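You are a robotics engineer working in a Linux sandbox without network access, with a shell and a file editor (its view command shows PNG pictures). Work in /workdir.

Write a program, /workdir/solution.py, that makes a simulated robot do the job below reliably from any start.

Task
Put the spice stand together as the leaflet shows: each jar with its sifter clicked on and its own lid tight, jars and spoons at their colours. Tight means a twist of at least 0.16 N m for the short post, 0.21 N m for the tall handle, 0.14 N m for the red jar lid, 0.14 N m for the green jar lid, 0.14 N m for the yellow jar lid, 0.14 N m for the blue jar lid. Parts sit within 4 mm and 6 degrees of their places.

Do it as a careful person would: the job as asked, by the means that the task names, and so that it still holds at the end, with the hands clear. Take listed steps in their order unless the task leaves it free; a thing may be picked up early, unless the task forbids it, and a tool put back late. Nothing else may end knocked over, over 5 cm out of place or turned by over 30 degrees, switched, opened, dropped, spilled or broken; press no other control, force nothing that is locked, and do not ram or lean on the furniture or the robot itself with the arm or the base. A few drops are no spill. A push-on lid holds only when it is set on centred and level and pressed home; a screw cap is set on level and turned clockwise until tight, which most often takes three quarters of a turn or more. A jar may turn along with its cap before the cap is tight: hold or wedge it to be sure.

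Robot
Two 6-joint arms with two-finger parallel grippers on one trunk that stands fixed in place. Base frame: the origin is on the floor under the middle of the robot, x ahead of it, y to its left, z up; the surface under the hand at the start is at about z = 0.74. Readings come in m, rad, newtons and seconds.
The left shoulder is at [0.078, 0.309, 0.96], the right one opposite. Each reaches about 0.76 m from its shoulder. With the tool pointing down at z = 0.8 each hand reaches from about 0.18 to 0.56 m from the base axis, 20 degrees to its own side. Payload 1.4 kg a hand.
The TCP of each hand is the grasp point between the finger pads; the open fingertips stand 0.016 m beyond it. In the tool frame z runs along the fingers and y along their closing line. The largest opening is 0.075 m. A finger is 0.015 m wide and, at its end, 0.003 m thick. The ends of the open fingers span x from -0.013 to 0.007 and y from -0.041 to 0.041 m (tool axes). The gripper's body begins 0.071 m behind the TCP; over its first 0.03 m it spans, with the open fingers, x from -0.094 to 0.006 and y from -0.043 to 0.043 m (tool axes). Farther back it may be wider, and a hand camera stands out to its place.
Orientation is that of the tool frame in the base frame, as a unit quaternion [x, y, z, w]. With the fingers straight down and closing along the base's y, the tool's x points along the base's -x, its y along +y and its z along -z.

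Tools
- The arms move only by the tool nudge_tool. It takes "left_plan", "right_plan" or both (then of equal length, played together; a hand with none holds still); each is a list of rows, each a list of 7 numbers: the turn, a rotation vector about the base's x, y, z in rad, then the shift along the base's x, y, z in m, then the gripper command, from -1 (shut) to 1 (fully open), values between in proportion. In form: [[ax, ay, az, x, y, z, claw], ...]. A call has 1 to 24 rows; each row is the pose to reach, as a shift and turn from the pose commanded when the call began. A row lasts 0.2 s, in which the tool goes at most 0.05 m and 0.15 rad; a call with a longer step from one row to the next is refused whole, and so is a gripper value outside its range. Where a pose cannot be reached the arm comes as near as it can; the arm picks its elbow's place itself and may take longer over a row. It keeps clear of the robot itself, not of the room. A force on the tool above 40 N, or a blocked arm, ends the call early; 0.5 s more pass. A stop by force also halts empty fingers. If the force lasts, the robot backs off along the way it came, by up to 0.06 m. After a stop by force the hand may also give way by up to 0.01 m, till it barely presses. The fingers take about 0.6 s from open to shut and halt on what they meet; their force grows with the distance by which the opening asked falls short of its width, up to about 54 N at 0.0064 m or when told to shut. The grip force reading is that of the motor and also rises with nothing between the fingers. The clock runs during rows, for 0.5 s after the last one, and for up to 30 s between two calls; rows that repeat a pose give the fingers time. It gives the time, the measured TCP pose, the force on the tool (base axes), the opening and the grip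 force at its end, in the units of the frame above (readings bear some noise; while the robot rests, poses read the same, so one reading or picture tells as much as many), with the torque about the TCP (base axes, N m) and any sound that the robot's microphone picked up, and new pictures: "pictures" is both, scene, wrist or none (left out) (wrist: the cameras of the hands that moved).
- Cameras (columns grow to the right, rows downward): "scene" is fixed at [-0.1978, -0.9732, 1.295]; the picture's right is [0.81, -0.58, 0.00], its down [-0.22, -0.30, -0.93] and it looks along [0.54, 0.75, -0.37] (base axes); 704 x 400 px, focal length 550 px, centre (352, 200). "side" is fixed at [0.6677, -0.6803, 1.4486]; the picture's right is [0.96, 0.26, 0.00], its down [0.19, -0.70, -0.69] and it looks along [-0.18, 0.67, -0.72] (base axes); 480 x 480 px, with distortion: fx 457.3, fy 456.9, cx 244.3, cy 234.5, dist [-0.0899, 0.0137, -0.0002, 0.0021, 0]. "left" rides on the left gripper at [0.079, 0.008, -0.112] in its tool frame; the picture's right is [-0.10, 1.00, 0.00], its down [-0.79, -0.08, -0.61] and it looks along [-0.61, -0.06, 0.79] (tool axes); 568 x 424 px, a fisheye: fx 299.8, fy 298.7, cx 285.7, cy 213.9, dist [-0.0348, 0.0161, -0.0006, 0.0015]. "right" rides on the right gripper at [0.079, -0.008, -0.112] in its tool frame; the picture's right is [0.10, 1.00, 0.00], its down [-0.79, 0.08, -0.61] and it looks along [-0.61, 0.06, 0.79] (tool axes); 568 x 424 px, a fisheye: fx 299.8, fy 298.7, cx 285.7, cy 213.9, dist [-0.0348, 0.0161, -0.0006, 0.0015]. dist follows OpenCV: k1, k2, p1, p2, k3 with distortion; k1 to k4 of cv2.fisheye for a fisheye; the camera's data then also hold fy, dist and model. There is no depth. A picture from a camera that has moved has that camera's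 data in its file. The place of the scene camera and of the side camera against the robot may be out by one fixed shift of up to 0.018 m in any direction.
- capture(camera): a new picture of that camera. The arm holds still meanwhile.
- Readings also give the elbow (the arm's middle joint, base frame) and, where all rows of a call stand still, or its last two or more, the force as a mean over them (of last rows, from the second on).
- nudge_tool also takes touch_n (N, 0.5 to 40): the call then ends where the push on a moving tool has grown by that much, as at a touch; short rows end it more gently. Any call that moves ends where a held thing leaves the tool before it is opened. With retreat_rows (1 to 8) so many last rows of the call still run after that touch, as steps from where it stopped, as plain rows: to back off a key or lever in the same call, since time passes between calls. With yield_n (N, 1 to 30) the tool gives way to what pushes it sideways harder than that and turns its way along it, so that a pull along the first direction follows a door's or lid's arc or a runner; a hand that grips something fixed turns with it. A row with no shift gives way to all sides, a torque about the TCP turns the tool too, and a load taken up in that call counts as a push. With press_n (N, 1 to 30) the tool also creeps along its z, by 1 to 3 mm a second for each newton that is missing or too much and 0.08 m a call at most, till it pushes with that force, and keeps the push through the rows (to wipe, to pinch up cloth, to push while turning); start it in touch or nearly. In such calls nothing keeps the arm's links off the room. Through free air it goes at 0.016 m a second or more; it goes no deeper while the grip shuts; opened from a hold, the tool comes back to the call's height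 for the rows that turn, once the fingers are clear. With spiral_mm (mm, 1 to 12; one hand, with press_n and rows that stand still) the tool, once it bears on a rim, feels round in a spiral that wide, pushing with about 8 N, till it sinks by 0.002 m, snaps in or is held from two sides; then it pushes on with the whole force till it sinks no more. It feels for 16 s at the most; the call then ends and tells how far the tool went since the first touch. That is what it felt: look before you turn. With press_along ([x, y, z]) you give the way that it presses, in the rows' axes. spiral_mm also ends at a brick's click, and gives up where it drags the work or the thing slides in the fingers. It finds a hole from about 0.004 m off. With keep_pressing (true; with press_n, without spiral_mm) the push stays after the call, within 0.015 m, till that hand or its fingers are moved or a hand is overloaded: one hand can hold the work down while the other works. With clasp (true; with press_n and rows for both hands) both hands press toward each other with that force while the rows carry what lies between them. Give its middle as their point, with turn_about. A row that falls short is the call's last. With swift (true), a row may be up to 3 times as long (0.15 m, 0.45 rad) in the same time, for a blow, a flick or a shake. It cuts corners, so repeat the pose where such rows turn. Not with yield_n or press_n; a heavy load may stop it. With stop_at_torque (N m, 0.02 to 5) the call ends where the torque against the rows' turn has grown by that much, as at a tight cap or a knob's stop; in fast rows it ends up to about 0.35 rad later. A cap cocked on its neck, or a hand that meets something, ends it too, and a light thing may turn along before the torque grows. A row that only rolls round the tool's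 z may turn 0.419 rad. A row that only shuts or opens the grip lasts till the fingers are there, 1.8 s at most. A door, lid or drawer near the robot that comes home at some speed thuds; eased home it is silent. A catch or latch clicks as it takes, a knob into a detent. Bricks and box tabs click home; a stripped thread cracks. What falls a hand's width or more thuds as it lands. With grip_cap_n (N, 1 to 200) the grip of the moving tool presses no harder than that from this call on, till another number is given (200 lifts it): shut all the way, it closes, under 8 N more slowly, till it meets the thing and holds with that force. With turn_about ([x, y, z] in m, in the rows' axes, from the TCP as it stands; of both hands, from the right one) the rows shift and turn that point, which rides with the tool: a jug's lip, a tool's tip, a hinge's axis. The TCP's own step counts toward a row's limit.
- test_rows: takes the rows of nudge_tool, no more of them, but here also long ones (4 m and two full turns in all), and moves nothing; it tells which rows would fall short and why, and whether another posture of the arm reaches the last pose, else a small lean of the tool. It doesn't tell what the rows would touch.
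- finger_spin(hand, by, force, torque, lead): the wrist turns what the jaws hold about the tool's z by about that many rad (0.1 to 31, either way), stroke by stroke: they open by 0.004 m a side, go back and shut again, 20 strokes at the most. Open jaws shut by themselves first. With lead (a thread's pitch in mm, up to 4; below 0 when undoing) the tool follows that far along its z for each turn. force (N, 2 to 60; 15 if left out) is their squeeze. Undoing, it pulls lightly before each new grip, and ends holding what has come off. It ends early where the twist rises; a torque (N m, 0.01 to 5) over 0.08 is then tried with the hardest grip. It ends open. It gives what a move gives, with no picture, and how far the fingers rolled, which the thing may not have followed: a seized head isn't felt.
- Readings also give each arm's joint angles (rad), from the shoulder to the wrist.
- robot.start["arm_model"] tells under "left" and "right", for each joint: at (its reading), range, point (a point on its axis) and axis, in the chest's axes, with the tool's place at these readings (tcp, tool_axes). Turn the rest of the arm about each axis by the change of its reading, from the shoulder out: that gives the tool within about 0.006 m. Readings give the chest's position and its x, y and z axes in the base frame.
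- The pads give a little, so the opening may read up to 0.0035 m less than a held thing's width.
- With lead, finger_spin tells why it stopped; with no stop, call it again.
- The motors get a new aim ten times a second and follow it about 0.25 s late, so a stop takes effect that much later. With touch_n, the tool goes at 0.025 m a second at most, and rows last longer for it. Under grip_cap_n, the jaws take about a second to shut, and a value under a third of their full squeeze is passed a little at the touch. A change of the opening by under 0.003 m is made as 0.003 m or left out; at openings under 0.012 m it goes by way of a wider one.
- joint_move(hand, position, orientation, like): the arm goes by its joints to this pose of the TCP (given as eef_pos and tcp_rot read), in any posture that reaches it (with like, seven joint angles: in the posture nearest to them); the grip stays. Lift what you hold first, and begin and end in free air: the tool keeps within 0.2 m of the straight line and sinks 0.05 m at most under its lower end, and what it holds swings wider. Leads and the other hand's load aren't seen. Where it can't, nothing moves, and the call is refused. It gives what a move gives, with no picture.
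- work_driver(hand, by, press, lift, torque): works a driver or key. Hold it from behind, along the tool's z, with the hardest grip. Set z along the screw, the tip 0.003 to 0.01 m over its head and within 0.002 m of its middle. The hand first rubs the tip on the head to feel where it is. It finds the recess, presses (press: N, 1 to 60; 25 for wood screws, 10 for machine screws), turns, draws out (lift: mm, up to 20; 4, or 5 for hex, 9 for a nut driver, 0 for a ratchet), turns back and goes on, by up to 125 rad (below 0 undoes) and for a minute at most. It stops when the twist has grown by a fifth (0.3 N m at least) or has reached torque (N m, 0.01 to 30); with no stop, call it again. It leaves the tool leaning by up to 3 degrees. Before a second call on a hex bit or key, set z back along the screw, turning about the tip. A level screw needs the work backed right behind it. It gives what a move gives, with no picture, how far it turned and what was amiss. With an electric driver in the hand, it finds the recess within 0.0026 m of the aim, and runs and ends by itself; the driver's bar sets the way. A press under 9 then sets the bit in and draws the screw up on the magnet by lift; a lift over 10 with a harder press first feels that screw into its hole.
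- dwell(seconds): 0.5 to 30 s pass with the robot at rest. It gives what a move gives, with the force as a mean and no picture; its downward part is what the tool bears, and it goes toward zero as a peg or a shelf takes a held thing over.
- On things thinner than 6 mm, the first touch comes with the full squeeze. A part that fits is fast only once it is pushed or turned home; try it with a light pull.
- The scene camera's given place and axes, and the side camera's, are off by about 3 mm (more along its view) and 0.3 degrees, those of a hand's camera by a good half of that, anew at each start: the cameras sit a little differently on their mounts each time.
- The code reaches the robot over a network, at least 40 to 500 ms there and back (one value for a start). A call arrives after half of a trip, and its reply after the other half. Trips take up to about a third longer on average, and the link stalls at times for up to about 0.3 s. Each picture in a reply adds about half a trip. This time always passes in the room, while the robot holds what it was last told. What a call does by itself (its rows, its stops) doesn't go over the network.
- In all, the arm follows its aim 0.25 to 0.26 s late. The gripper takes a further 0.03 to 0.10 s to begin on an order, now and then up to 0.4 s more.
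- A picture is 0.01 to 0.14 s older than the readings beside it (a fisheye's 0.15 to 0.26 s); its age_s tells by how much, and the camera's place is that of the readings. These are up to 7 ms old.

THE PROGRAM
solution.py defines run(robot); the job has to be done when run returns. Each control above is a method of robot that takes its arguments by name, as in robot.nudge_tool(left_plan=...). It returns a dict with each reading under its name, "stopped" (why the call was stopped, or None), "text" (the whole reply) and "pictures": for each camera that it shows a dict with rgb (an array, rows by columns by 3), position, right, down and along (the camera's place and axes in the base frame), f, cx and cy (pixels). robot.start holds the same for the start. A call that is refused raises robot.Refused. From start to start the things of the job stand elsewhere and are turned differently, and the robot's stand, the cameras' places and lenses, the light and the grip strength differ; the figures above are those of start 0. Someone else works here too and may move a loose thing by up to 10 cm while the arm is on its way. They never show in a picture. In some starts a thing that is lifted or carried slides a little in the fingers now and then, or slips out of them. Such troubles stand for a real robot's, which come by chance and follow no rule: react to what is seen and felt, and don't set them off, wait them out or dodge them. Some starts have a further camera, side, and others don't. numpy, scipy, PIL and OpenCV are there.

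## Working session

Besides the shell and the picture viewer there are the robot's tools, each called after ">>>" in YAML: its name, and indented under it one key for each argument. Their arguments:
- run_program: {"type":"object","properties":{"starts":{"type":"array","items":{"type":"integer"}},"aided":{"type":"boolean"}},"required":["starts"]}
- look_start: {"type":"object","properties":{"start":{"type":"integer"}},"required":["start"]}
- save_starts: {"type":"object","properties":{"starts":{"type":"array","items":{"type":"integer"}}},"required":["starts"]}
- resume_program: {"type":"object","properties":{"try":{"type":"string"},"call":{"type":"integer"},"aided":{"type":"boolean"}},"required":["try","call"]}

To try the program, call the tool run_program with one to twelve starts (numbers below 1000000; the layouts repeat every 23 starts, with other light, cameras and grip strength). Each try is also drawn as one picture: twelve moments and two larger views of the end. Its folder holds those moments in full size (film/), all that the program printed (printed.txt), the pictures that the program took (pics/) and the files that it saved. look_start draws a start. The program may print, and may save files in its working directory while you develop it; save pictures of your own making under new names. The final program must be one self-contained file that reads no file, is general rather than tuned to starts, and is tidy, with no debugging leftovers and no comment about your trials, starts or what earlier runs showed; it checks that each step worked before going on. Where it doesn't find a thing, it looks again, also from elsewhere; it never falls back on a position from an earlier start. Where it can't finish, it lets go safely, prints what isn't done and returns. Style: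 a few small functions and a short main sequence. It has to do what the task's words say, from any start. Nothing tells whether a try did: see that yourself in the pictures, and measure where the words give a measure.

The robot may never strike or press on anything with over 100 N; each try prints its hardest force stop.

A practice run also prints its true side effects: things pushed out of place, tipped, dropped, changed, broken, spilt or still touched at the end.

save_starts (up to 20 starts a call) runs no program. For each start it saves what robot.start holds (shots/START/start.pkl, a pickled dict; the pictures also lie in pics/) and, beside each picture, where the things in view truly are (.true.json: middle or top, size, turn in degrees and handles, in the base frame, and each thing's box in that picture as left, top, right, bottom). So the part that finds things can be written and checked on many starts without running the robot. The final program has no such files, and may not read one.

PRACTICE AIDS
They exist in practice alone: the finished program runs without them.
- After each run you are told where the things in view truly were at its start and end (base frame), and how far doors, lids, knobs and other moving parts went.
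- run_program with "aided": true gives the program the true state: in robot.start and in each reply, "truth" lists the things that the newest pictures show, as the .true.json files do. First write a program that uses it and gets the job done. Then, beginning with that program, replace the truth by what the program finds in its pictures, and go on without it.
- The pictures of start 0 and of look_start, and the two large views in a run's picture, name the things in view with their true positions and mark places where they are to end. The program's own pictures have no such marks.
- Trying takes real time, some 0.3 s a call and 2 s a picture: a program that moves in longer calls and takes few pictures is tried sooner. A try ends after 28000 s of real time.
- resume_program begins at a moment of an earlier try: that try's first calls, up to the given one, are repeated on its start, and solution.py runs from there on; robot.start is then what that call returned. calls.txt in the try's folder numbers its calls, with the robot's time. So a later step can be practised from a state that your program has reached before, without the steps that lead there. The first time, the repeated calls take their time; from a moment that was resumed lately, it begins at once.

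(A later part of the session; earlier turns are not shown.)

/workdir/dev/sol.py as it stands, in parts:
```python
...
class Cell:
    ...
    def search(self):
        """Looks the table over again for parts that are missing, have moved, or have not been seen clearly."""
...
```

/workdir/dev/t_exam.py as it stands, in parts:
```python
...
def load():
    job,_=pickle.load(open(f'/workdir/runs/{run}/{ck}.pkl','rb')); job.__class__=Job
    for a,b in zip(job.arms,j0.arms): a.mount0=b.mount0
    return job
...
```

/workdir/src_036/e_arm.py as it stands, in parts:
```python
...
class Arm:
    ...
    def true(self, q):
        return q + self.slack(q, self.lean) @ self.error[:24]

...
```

```bash
cd /workdir; ls runs/049_start120/pics | wc -l; ls runs/049_start120/pics | tail -5; grep -c . runs/049_start120/calls.txt; sed -n 1660,1680p runs/049_start120/calls.txt | cut -c1-200; cat src/c_*.py
```

```text
1202
995_left.png
997_left.json
997_left.png
999_left.json
999_left.png
2306
1660 3380.3 s nudge_tool
1661 3381.2 s nudge_tool
1662 3382.7 s nudge_tool
1663 3384.4 s nudge_tool
1664 3386.5 s nudge_tool
1665 3387.4 s nudge_tool
1666 3392.5 s nudge_tool
1667 3396.8 s nudge_tool
1668 3397.7 s nudge_tool
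1669 3401.6 s nudge_tool
1670 3404.9 s nudge_tool
1671 3408.3 s nudge_tool
1672 3409.2 s nudge_tool
1673 3412.9 s nudge_tool
1674 3416.3 s nudge_tool
1675 3417.2 s nudge_tool
1676 3418.5 s joint_move
1677 3419.4 s joint_move
1678 3420.6 s joint_move
1679 3421.5 s joint_move
1680 3422.6 s joint_move


# ---------------------------------------------------------------- pictures

def soft(x):
    return np.clip(np.maximum(0.5 + x, 0.15 + 0.1 * x), 0, 1)


def shade_maps(rgb):
    """How well each pixel fits each of the SHADES, from 0 to 255."""
    r, g, b = cv2.split(np.log(cv2.GaussianBlur(rgb.astype(np.float32), (0, 0), 0.8) + 8))
    warm, deep, lit = r - g, g - b, soft((np.maximum(np.maximum(r, g), b) - 3.7) / 0.4)
    maps = [soft((0.11 - warm) / 0.1) * soft((deep - 0.3) / 0.15),
            soft((deep - 2.5 * warm - 0.25) / 0.3) * soft((warm - 0.06) / 0.1),
            soft((-0.15 - deep) / 0.25),
            soft((warm - 0.62) / 0.2),
            soft((0.17 - np.abs(warm)) / 0.1) * soft((0.28 - np.abs(deep)) / 0.15),
            soft((0.2 - np.abs(warm - 0.34)) / 0.08) * soft((deep - 0.33) / 0.15)
            * soft((0.6 - deep + 2.5 * warm) / 0.3),
            np.ones_like(lit)]
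    steel = np.maximum(soft((0.5 - deep) / 0.2), 1 - lit)
    return (np.dstack([shade * lit for shade in maps] + [steel]) * 255).astype(np.uint8)


def lab(rgb):
    return cv2.cvtColor(rgb.astype(np.float32) / 255, cv2.COLOR_RGB2Lab) * np.float32([0.7, 1, 1])


def edge_maps(rgb):
    """Edge direction as a vector of the doubled angle, less the grain around it: one coarse map and one fine."""
    picture = cv2.GaussianBlur(lab(rgb), (0, 0), 0.8)
    gx, gy = (cv2.Sobel(picture, cv2.CV_32F, dx, 1 - dx, scale=1 / 8) for dx in (1, 0))
    edges = np.dstack([(gx * gx - gy * gy).sum(2), 2 * (gx * gy).sum(2)])
    edges *= 127 / (norm(edges)[..., None] + 3.0)
    edges = np.clip(edges - cv2.blur(edges, (41, 41)), -127, 127)
    return [cv2.GaussianBlur(edges, (0, 0), blur).astype(np.int8) for blur in (2.5, 0.7)]


def hidden(points, eye, rods):
    """Which points have one of the cylinders between them and the eye."""
    reach = norm(eye - points)[:, None]
    sight = (eye - points) / reach
    offset = points[:, None] - rods[:, :3]
    along, climb = (offset * rods[:, 3:6]).sum(-1), sight @ rods[:, 3:6].T + 1e-9
    enter, leave = np.sort([(0.4 * MM - along) / climb, (rods[:, 6] - 0.4 * MM - along) / climb], axis=0)
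    enter, leave = np.maximum(enter, 0), np.minimum(leave, reach)
    slope = (offset * sight[:, None]).sum(-1) - along * climb
    t = np.clip(-slope / (1 - climb ** 2 + 1e-9), enter, leave)
    miss = (offset ** 2).sum(-1) - along ** 2 + 2 * t * slope + t * t * (1 - climb ** 2)
    return ((leave > enter) & (miss < np.maximum(rods[:, 8] - 0.5 * MM, 0) ** 2)).any(1)


def screened(points, eye, tool, gap):
    """Which points have the hand between them and the eye."""
    balls = hand_balls(0, gap)[:-7]
    centres, sight = apply(tool, balls[:, :3]) - eye, points - eye
    along = np.minimum(unit(sight) @ centres.T, norm(sight)[:, None])
    miss = (centres ** 2).sum(1) - 2 * along * (unit(sight) @ centres.T) + along ** 2
    return (miss < (balls[:, 3] * 1.15 + 1.5 * MM) ** 2).any(1)


class View:
    """A picture of a hand's camera, with the arm as it stood."""

    def __init__(self, arm, picture):
        self.arm, self.q, self.gap = arm, arm.q - arm.lean * BACKLASH, arm.gap
        axes = Rotation.from_matrix(np.transpose([picture[k] for k in ("right", "down", "along")])).as_matrix()
        self.mount = inv(fk(arm.side, arm.q)) @ frame(axes, picture["position"])
        self.focal = np.array([picture["f"], picture["fy"]])
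        self.centre = np.array([picture["cx"], picture["cy"]]) - 0.5
        self.lens = [*picture["dist"][::-1], 1]
        self.rgb = picture["rgb"]
        self.size = np.array(self.rgb.shape[1::-1])
        self.shades, self.edges = shade_maps(self.rgb), edge_maps(self.rgb)
        self.place()

    def place(self):
        """Puts the camera where the arm's present calibration has it."""
        self.tool = fk(self.arm.side, self.q + self.arm.offset(self.q))
        self.pose = self.tool @ self.mount @ twist(self.arm.error[18:])

    def pixels(self, points):
        seen = (points - self.pose[:3, 3]) @ self.pose[:3, :3]
        r = norm(seen[..., :2]) + 1e-12
        angle = np.minimum(np.arctan2(r, seen[..., 2]), 1.5)
        return seen[..., :2] * (angle * np.polyval(self.lens, angle ** 2) / r)[..., None] * self.focal + self.centre

    def rays(self, pixels):
        flat, angles = (pixels - self.centre) / self.focal, np.linspace(0, 1.5, 300)
        angle = np.interp(norm(flat), angles * np.polyval(self.lens, angles ** 2), angles)
        return np.c_[unit(flat) * np.sin(angle)[:, None], np.cos(angle)]

    def shows(self, points, rods=()):
        """Which points lie in the picture with neither the hand nor one of the cylinders in front."""
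        pixels, eye = self.pixels(points), self.pose[:3, 3]
        ok = ((pixels > 6) & (pixels < self.size - 7)).all(-1) & (norm((pixels - self.centre) / self.focal) < 0.97)
        ok[ok] = ~screened(points[ok], eye, self.tool, self.gap)
        if len(rods) and ok.any():
            ok[ok] = ~hidden(points[ok], eye, rods)
        return ok


class Outline:
    """The edge points of a part, at a supposed pose, as one view would show them."""

    def __init__(self, view, part, pose, others, most=110):
        rows = part.shape.outline(apply(inv(pose), view.pose[:3, 3]))
        shown = view.shows(apply(pose, rows[:, :3]), np.vstack([part.rods(pose), others]))
        self.view, self.share = view, shown.mean()
        rows = rows[shown]
        rows = rows[np.linspace(0, len(rows) - 1, min(most, len(rows))).astype(int)]
        self.rows, points = rows, apply(pose, rows[:, :3])
        self.pixels, self.shade = view.pixels(points), rows[:, 9].astype(int)
        moves = np.stack([view.pixels(points + 1e-5 * axis) - self.pixels for axis in pose[:3, :3].T], -1) * 1e5
        tangent, inward = (np.einsum("mij,mj->mi", moves, rows[:, k:k + 3]) for k in (3, 6))
        normal = unit(tangent[:, ::-1] * [1, -1])
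        self.normal = normal * -np.sign((normal * inward).sum(1))[:, None]
        self.slope = np.concatenate([np.cross(rows[:, None, :3], moves), moves], -1)

    def __len__(self):
        return len(self.pixels)

    def match(self, steps, level):
        """For each small motion of the part and each point, the evidence of an edge with the right shade inside."""
        def index(pixels):
            at = np.clip(pixels + 0.5, 0, self.view.size - 1).astype(int)
            return at[..., 1], at[..., 0]
        pixels = self.pixels + (steps @ self.slope.reshape(-1, 6).T).reshape(len(steps), -1, 2)
        nx, ny = self.normal.T
        edge = self.view.edges[level][index(pixels)]
        inside = self.view.shades[(*index(pixels - (3, 2.2)[level] * self.normal), self.shade)]
        along = edge[..., 0] * (nx * nx - ny * ny) + edge[..., 1] * (2 * nx * ny)
        return (along + 15) * inside / (142 * 255)

    def edges(self, reach=3.0):
        """How far out each edge truly lies (pixels), and which of them were found."""
        steps = np.arange(-reach - 1, reach + 1.1, 0.5)
        grid = (self.pixels[:, None] + self.normal[:, None] * steps[:, None]).astype(np.float32)
        cut = lab(np.clip(cv2.remap(self.view.rgb.astype(np.float32), grid, None, cv2.INTER_CUBIC), 0, 255))
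        cut = cv2.GaussianBlur(cut, (7, 1), 1.2)
        rise = norm(cut[:, 2:] - cut[:, :-2])
        before, peak, after = rise[:, :-2], rise[:, 1:-1], rise[:, 2:]
        at = np.clip(grid[:, 2:-2] - 2.2 * self.normal[:, None] + 0.5, 0, self.view.size - 1).astype(int)
        shade = self.view.shades[at[..., 1], at[..., 0], self.shade[:, None]]
        good = (peak >= before) & (peak >= after) & (peak > 1.0) & (shade > 10)
        best = (good * np.sqrt(peak * (shade + 30.0)) * np.exp(-(steps[2:-2] / reach) ** 2)).argmax(1)
        a, b, c, found = (x[np.arange(len(best)), best] for x in (before, peak, after, good))
        return steps[2:-2][best] + 0.25 * (a - c) / np.minimum(a - 2 * b + c, -1e-6), found


def best_step(outlines, spread, tries=500):
    """The small motion, among those that the covariance allows, that best lays the outlines on the edges."""
    values, vectors = np.linalg.eigh(spread)
    root = vectors * np.sqrt(np.maximum(values, 0))
    total = sum(map(len, outlines))
    swing = np.sqrt(sum(((o.slope @ root) ** 2).sum((0, 1)) for o in outlines) / total) + 1e-6
    random, best = np.random.default_rng(0), np.zeros((1, 6))
    for level, pixels, count, keep in ((0, 99, tries, 8), (0, 3, 150, 6), (1, 1.5, 150, 4), (1, 0.6, 100, 1)):
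        if level or swing.max() > 2.5:
            noise = random.normal(size=(count, 6)) * np.minimum(pixels / swing, 1.3 if pixels == 99 else 0.7)
            best = np.vstack([best, best[np.arange(count) % len(best)] + noise])
            score = sum(o.match(best @ root.T, level).sum(1) for o in outlines)
            best = best[np.argsort(0.006 * total * (best ** 2).sum(1) - score)[:keep]]
    return root @ best[0]
```

```bash
cd /workdir; ls runs/049_start120/pics/*.png | sed 's/.*\///' | sort -n | tail -130 | tr '\n' ' '; ls runs/049_start120/pics/*.png | wc -l; grep -c "look\|find" runs/049_start120/log.txt
```

```text
2082_right.png 2084_right.png 2089_left.png 2091_left.png 2093_left.png 2095_left.png 2097_left.png 2099_left.png 2101_left.png 2103_left.png 2106_right.png 2108_right.png 2110_right.png 2112_right.png 2114_right.png 2116_right.png 2119_right.png 2121_right.png 2126_left.png 2128_left.png 2130_left.png 2132_left.png 2134_left.png 2136_left.png 2138_left.png 2140_left.png 2143_right.png 2145_right.png 2147_right.png 2149_right.png 2151_right.png 2153_right.png 2155_right.png 2157_right.png 2162_left.png 2164_left.png 2166_left.png 2168_left.png 2170_left.png 2172_left.png 2175_left.png 2177_left.png 2181_right.png 2183_right.png 2185_right.png 2187_right.png 2189_right.png 2191_right.png 2194_right.png 2196_right.png 2199_left.png 2201_left.png 2203_left.png 2205_left.png 2207_left.png 2209_left.png 2212_left.png 2214_left.png 2217_right.png 2219_right.png 2221_right.png 2223_right.png 2225_right.png 2227_right.png 2230_right.png 2232_right.png 2237_left.png 2239_left.png 2241_left.png 2243_left.png 2245_left.png 2247_left.png 2249_left.png 2251_left.png 2254_right.png 2256_right.png 2258_right.png 2260_right.png 2262_right.png 2264_right.png 2267_right.png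 2269_right.png 2274_left.png 2276_left.png 2278_left.png 2280_left.png 2282_left.png 2284_left.png 2288_left.png 2290_left.png 2293_right.png 2295_right.png 2297_right.png 2299_right.png 2301_right.png 2303_right.png 2306_right.png 2308_right.png 2313_left.png 2315_left.png 2317_left.png 2319_left.png 2321_left.png 2323_left.png 2326_left.png 2328_left.png 2331_right.png 2333_right.png 2335_right.png 2337_right.png 2339_right.png 2341_right.png 2344_right.png 2346_right.png 2349_left.png 2351_left.png 2353_left.png 2355_left.png 2357_left.png 2359_left.png 2362_left.png 2364_left.png 2367_right.png 2369_right.png 2371_right.png 2373_right.png 2375_right.png 2377_right.png 2379_right.png 2381_right.png 601
350
```

```bash
cd /workdir; cat runs/049_start120/pics/2381_right.json; echo; ls runs/049_start120/pics/*.png | sed 's/.*\///' | sort -n | awk -F_ '$1>1660 && $1<1830' | tr '\n' ' '; sed -n 120,200p dev/hook.py
```

```text
{"position": [0.3193, -0.2682, 1.0574], "right": [-0.6499, 0.7493, 0.1267], "down": [0.5318, 0.3294, 0.7802], "along": [0.5429, 0.5744, -0.6126], "f": 299.8, "cx": 285.7, "cy": 213.9, "fy": 298.7, "dist": [-0.0348, 0.0161, -0.0006, 0.0015], "model": "fisheye", "age_s": 0.215}
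1667_left.png 1671_right.png 1673_right.png 1675_right.png 1681_right.png 1684_right.png 1686_right.png 1688_right.png 1713_right.png 1716_right.png 1735_right.png 1739_right.png 1742_right.png 1746_left.png 1749_right.png 1758_left.png 1760_left.png 1762_left.png 1764_left.png 1766_left.png 1768_left.png 1771_left.png 1773_left.png 1776_right.png 1778_right.png 1780_right.png 1782_right.png 1784_right.png 1786_right.png 1789_right.png 1791_right.png 1800_left.png 1802_left.png 1804_left.png 1806_left.png 1808_left.png 1810_left.png 1813_left.png 1815_left.png 1818_right.png 1820_right.png 1822_right.png 1824_right.png 1826_right.png 1828_right.png Job.mount=mount
CHECK=True
sol.print=lambda *a: log('TROUBLE',*a)
_jaws=Arm.jaws
def jaws(self,opening,force=None):
    _jaws(self,opening,force)
    if opening==0: log('  grip %.1f F %.0f'%(self.gap*1e3,self.reply[self.hand+'_grasp_force']))
Arm.jaws=jaws
_search=Cell.search
def search(self):
    log('SEARCH'); _search(self); log('  lost:',[p.name for p in self.scene.all if not p.found])
Cell.search=search
_sits=Fitter.sits
def sits(self,arm,part,height):
    ok=_sits(self,arm,part,height)
    m=inv(part.seat)@part.local; log('CONFIRM',part.name,m[:3,3]*1e3,'tilt %.1f'%np.degrees(np.arccos(min(1,m[2,2]))),'' if ok else 'BAD'); return ok
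Fitter.sits=sits
_carry=Cell.carry_out
def carry_out(self,m): log('CARRY',describe(m)); _carry(self,m)
Cell.carry_out=carry_out
_wander=Way.wander
def wander(self):
    t=time.time(); c=_wander(self); log('  wander',c and len(c),'%.1fs'%(time.time()-t)); return c
Way.wander=wander
def whole(robot,ck=None,steps=7,extra=None):
    """the job, from a checkpoint on; ends at the first part that is given up"""
    job=begin(robot,ck)
    if not ck: job.attempt(job.survey); log('SURVEY',[p.name for p in job.scene.all if not p.found],*['%s %.2f'%(p.kind,p.evidence) for p in job.scene.all],clock()); checkpoint(job,'%04ds'%ROBOT.n)
    if extra: job.attempt(extra,job)
    if steps and not job.scene.post.seated: job.attempt(job.berth)
    for step in job.scene.steps[:steps]:
        if not all(p.done for p in step) and not job.complete(step): log('GAVE UP',*[p.name for p in step if not p.done]); break
    job.leave(); log('END',clock())
START=int(os.getcwd().split('start')[-1]) if 'start' in os.getcwd() else -1

import builtins,io
_out=[]
def quiet(fn):
    """keeps the log in log.txt, so that the tool's reply stays short"""
    def run(robot):
        f=open('log.txt','w'); old=sys.stdout; sys.stdout=f
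        try: fn(robot)
        except TimeoutError: pass
        finally: sys.stdout=old; f.close(); print(*[l[:110] for l in open('log.txt') if 'TROUBLE' in l or 'GAVE' in l or 'END' in l][-12:],sep='')
    return run
```

>>> save_starts:
  starts: [120]

```text
shots/120: start.pkl, pics/000_scene.true.json, pics/000_right.true.json, pics/000_left.true.json, pics/000_side.true.json
```

```bash
cd /workdir; grep -h "CONFIRM.*spoon" runs/04[169]_start*/log.txt | awk '{$1="";$2="";print}' | sed 's/CONFIRM//' | python3 -c "
import sys,re,numpy as np
R=[]
for l in sys.stdin:
    m=re.search(r'\[(.*?)\] tilt (\S+)',l); v=[float(x) for x in m[1].split()]; R.append([np.hypot(*v[:2]),v[2],float(m[2])])
    if 'BAD' in l or R[-1][0]>3 or R[-1][2]>4.5: print(l.strip())
R=np.array(R); print(len(R),np.percentile(R,[5,50,90,98],axis=0))
"; for f in runs/04[169]_start*/log.txt; do grep -B6 "CONFIRM.*spoon" $f | grep "look.*spoon\|CONFIRM" | awk '/CONFIRM/{printf "%s | ", s; s=""; next} {s=s" "$6}'; echo; done | head -40
```

```text
red spoon [-1.7 -3.1 0. ] tilt 4.1
yellow spoon [-2. 2.8 0.2] tilt 4.2
blue spoon [ 1.1 -2.8 -0.4] tilt 2.1
red spoon [-1.9 -2.5 2.3] tilt 2.8
yellow spoon [ 1.1 3.3 -1.4] tilt 2.9
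green spoon [ 3.6 2.2 -1. ] tilt 4.0
yellow spoon [-3.9 -0.1 1.5] tilt 3.5
red spoon [-0.8 -3.4 1.9] tilt 4.3
red spoon [-1.4 -2.9 1.9] tilt 2.6
green spoon [ 2.5 -2.5 0. ] tilt 3.9
red spoon [-1.9 -3.5 2.5] tilt 4.2
green spoon [ 3. -1. 0.6] tilt 3.5
red spoon [ 3. -0.7 1.7] tilt 3.6
red spoon [ 0.5 -3.5 1.5] tilt 4.1
red spoon [ 2. -2.7 2.1] tilt 3.6
red spoon [-2. -2.5 0.3] tilt 3.6
green spoon [ 2.5 -2.9 1.2] tilt 4.0
yellow spoon [-2. 2.3 1.7] tilt 3.6
green spoon [ 2.8 -1.3 -1. ] tilt 3.2
blue spoon [-11.1 2.9 -1.2] tilt 11.7 BAD
yellow spoon [-3.6 0. 0.6] tilt 3.6
yellow spoon [0.1 3. 1.7] tilt 3.5
red spoon [ 0.1 -3.1 1.2] tilt 3.6
yellow spoon [-2.1 2.6 0.4] tilt 4.0
red spoon [ 2.2 -4.3 0.7] tilt 5.2
green spoon [-3.5 1.1 1.3] tilt 3.8
140 [[ 0.53395134 -0.62        0.3       ]
 [ 1.73344499  0.7         1.9       ]
 [ 3.36814658  1.71        3.61      ]
 [ 4.03450103  2.322       4.222     ]]
 0.57 0.55 |  0.60 0.74 |  0.83 0.81 |  0.77 0.63 | 
 0.69 0.53 0.63 |  0.85 0.56 |  0.57 0.86 |  0.86 0.76 | 
 0.85 0.74 |  0.95 0.78 |  0.80 0.84 |  0.90 0.82 | 
 0.85 0.78 |  0.67 0.63 |  0.75 0.67 |  0.50 0.57 | 
 0.85 0.88 |  0.79 0.76 |  0.62 0.74 |  0.81 0.84 | 
 0.77 0.81 |  0.81 0.68 |  0.60 0.69 |  0.90 0.86 | 
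 0.90 0.87 |  0.92 0.87 |  0.68 0.84 |  0.64 0.69 | 
 0.68 0.61 |  -1.00 0.66 |  0.65 0.68 |  0.67 0.77 | 
 0.87 0.68 |  0.48 0.68 |  0.82 0.83 |  0.71 0.53 | 
 0.73 0.65 |  0.75 0.75 |  0.76 0.70 |  0.76 0.83 | 
 0.68 0.79 |  0.59 0.72 |  0.94 0.83 |  0.78 0.85 | 
 0.85 0.91 |  0.69 0.74 |  0.80 0.77 |  0.70 0.77 | 
 0.85 0.82 |  0.78 0.71 |  0.55 0.77 |  0.70 0.74 | 
 0.81 0.90 |  0.71 0.89 |  0.63 0.83 |  0.95 0.87 | 
 0.80 0.82 |  0.85 0.77 |  0.84 0.73 |  0.60 0.70 | 
 0.85 0.83 |  0.75 0.90 |  0.69 0.82 |  0.85 0.83 | 

 0.67 0.76 |  0.62 0.64 |  0.85 0.87 |  0.55 0.67 | 
 0.87 0.63 |  0.90 0.82 |  0.90 0.88 |  0.76 0.61 | 
 0.89 0.73 |  0.79 0.83 |  0.71 0.88 |  0.79 0.79 | 
 0.72 0.83 |  0.65 0.76 |  0.85 0.80 |  0.83 0.72 | 
 0.75 0.79 |  0.90 0.93 |  0.80 0.77 |  0.73 0.83 | 
 0.70 0.78 |  0.91 0.50 |  0.73 0.73 |  0.79 0.79 | 
 0.83 0.76 |  0.71 0.90 |  0.84 0.65 |  -1.00 0.60 | 
 0.60 0.59 |  0.74 0.85 |  0.90 0.84 |  0.86 0.72 | 
 0.58 0.89 |  0.77 0.74 |  0.73 0.80 |  0.71 0.83 | 
 0.89 0.53 0.59 0.35 0.64 |  0.85 0.84 |  0.81 0.86 |  0.85 0.76 | 
 0.86 0.91 |  0.86 0.62 |  0.71 0.83 |  0.55 0.52 | 
 0.90 0.75 |  0.75 0.56 |  0.60 0.64 |  0.90 0.83 | 
 0.86 0.86 |  0.62 0.71 |  0.73 0.74 |  0.85 0.80 | 
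 0.76 0.70 |  0.78 0.63 |  0.79 0.82 |  0.74 0.90 | 
 0.85 0.78 |  0.81 0.77 |  0.68 0.88 |  0.80 0.76 | 
 0.52 0.72 |  0.72 0.71 |  0.85 0.78 |  0.80 0.77 | 
 0.80 0.73 |  0.67 0.60 |  0.59 0.87 |  0.82 0.68 | 
 0.89 0.87 |  0.90 0.73 |  0.75 0.80 |  0.88 0.91 | 
 0.90 0.84 |  0.76 0.74 |  0.62 0.65 |  0.56 0.77 | 
```

```bash
cd /workdir; ls pics | head -50; python3 - <<'E'
import json
d=json.load(open('/workdir/shots/120/pics/000_side.true.json'))
print(type(d)); 
for t in (d if isinstance(d,list) else d.get('things',d))[:6]: print(t)
E
```

```text
a.jpg
a.png
b.jpg
b.png
c.png
f0.png
f11.png
f12.png
f14.png
f16.png
f2.png
f20.png
f21.png
f22.png
f3.png
f4.png
f5.png
fric.png
m0.png
m1.png
map.png
post103.jpg
post103b.jpg
servo.png
sheet.jpg
shelf.png
<class 'dict'>
{'name': 'spice stand base', 'centre': [0.451, -0.004, 0.754], 'size': [0.164, 0.164, 0.028], 'yaw': -42.0, 'tilt': 0, 'foot_top_z': [0.74, 0.768], 'box': [242, 233, 299, 274]}
{'name': 'holder plate', 'centre': [0.414, 0.244, 0.763], 'size': [0.164, 0.164, 0.022], 'yaw': -45.0, 'tilt': 0, 'foot_top_z': [0.752, 0.774], 'box': [255, 183, 306, 216]}
{'name': 'paprika spice jar', 'centre': [0.385, -0.132, 0.785], 'size': [0.046, 0.046, 0.091], 'yaw': 7.0, 'tilt': 0, 'foot_top_z': [0.74, 0.831], 'box': [226, 251, 243, 285]}
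{'name': 'red measuring spoon', 'centre': [0.233, 0.015, 0.746], 'size': [0.036, 0.019, 0.112], 'yaw': -147.0, 'tilt': 84, 'foot_top_z': [0.731, 0.761], 'box': [198, 226, 211, 246]}
{'name': 'sage spice jar', 'centre': [0.496, -0.14, 0.785], 'size': [0.046, 0.046, 0.091], 'yaw': -49.0, 'tilt': 0, 'foot_top_z': [0.74, 0.831], 'box': [263, 263, 281, 295]}
{'name': 'green measuring spoon', 'centre': [0.231, 0.104, 0.746], 'size': [0.029, 0.015, 0.105], 'yaw': -135.0, 'tilt': 87, 'foot_top_z': [0.735, 0.757], 'box': [212, 218, 221, 226]}
```

View /workdir/runs/049_start120/film.png

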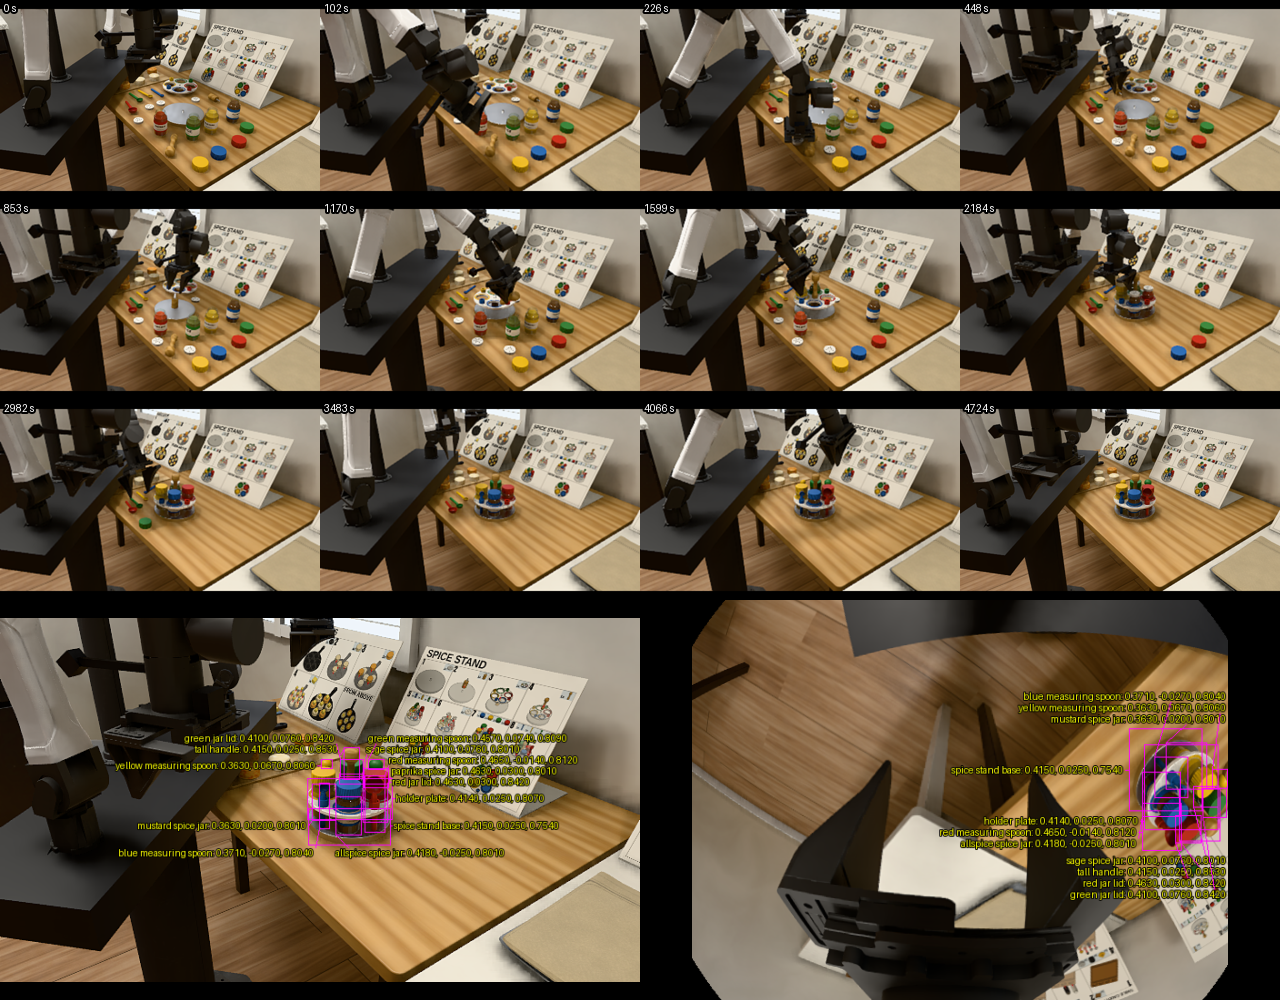

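```bash
cd /workdir; python3 - <<'E'
import cv2,glob,json,numpy as np
# pick the hand pictures in which the leaflet (about x .75, y .2.. ) is nearest
best=[]
for run in ('049_start120','049_start134','049_start131'):
    for f in glob.glob(f'runs/{run}/pics/*.png')[:600]:
        if 'left' not in f and 'right' not in f: continue
        im=cv2.imread(f,cv2.IMREAD_REDUCED_COLOR_4); h=cv2.cvtColor(im,cv2.COLOR_BGR2HSV)
        white=((h[...,1]<50)&(h[...,2]>170)).astype(np.uint8)
        e=cv2.Canny(cv2.cvtColor(im,cv2.COLOR_BGR2GRAY),60,120)>0
        best.append(((cv2.dilate(white,np.ones((3,3)))*e).sum(),f))
best.sort(reverse=True); print(best[:6])
ims=[cv2.resize(cv2.imread(f),None,fx=1.4,fy=1.4,interpolation=cv2.INTER_CUBIC) for _,f in best[:12:3]]
cv2.imwrite('pics/leaf.jpg',np.vstack([np.hstack(ims[:2]),np.hstack(ims[2:])]))
E
```

```text
[(np.uint64(2142), 'runs/049_start131/pics/157_left.png'), (np.uint64(1941), 'runs/049_start131/pics/011_left.png'), (np.uint64(1894), 'runs/049_start131/pics/072_left.png'), (np.uint64(1801), 'runs/049_start131/pics/079_left.png'), (np.uint64(1789), 'runs/049_start131/pics/008_left.png'), (np.uint64(1775), 'runs/049_start120/pics/803_right.png')]
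```

View /workdir/pics/leaf.jpg

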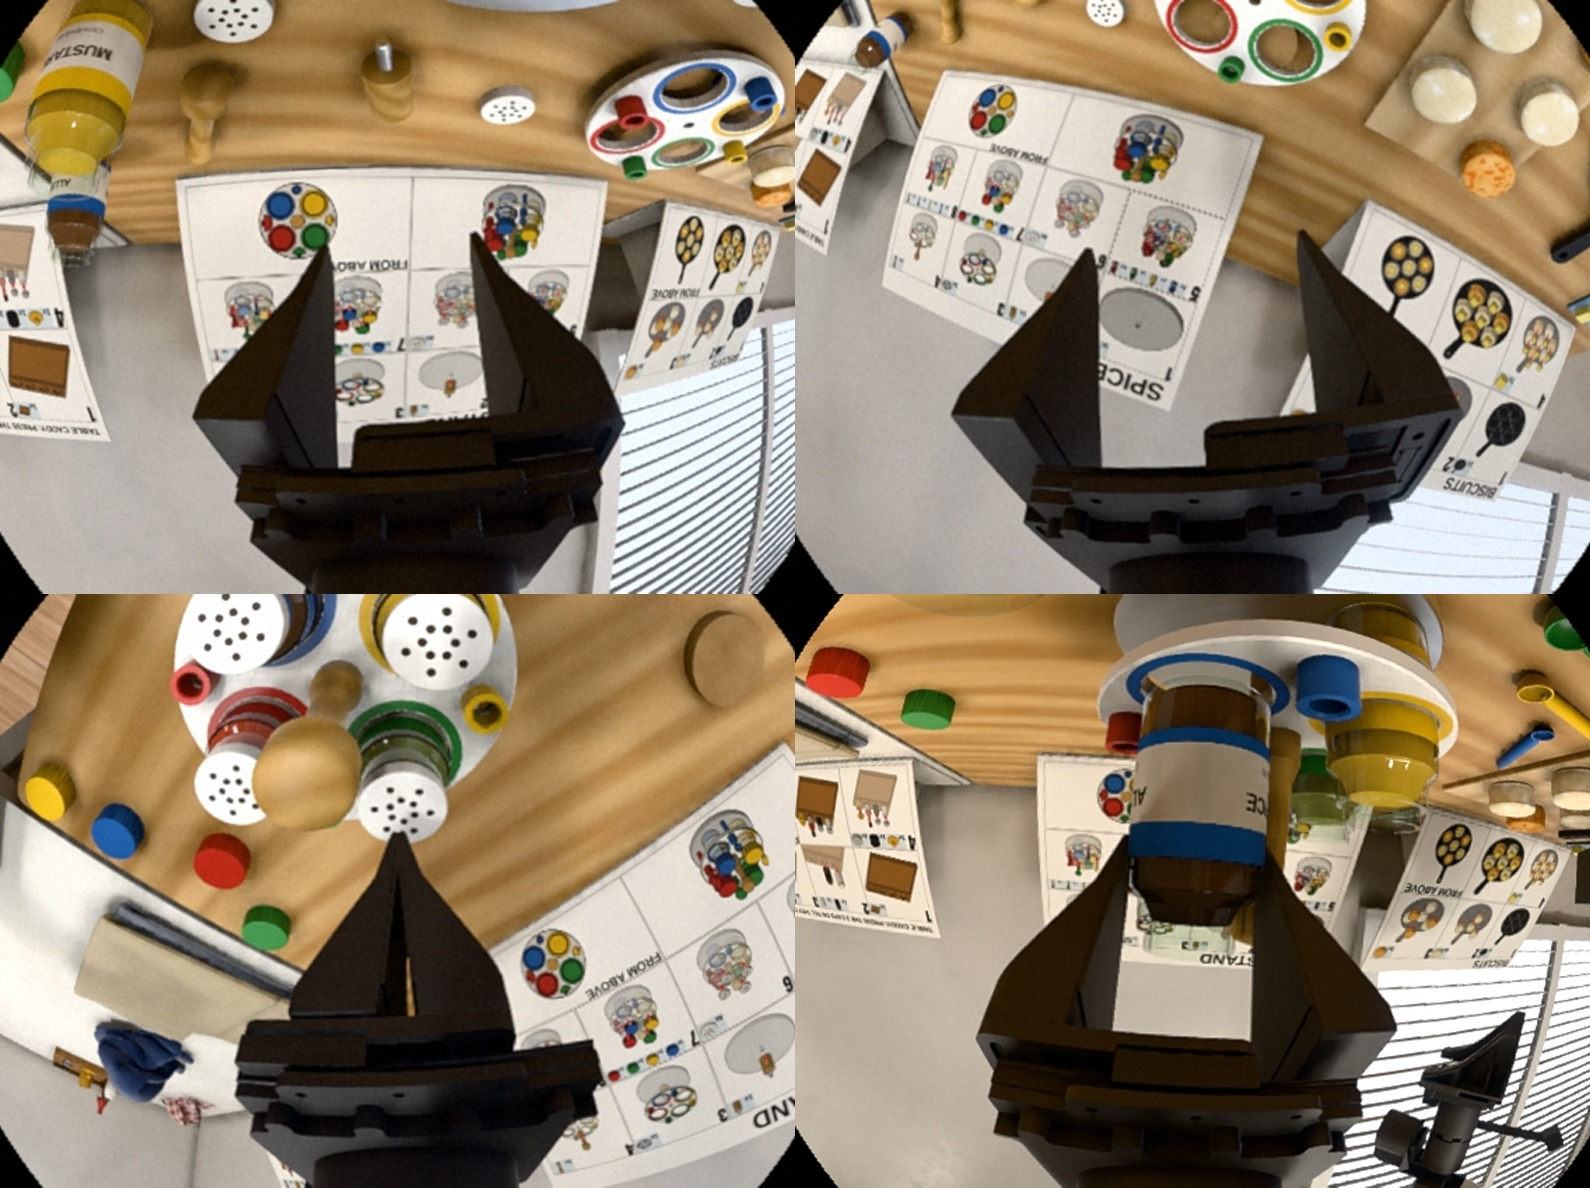

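```bash
cd /workdir; python3 - <<'E'
import cv2,numpy as np
a=cv2.imread('runs/049_start131/pics/157_left.png'); 
z=lambda im,x,y,r:cv2.resize(im[y-r:y+r,x-r:x+r][::-1,::-1],(640,640),interpolation=cv2.INTER_LANCZOS4)
cv2.imwrite('pics/leaf2.jpg',np.hstack([z(a,213,157,36),z(a,377,160,42)]))
E
```

```text
(no output)
```

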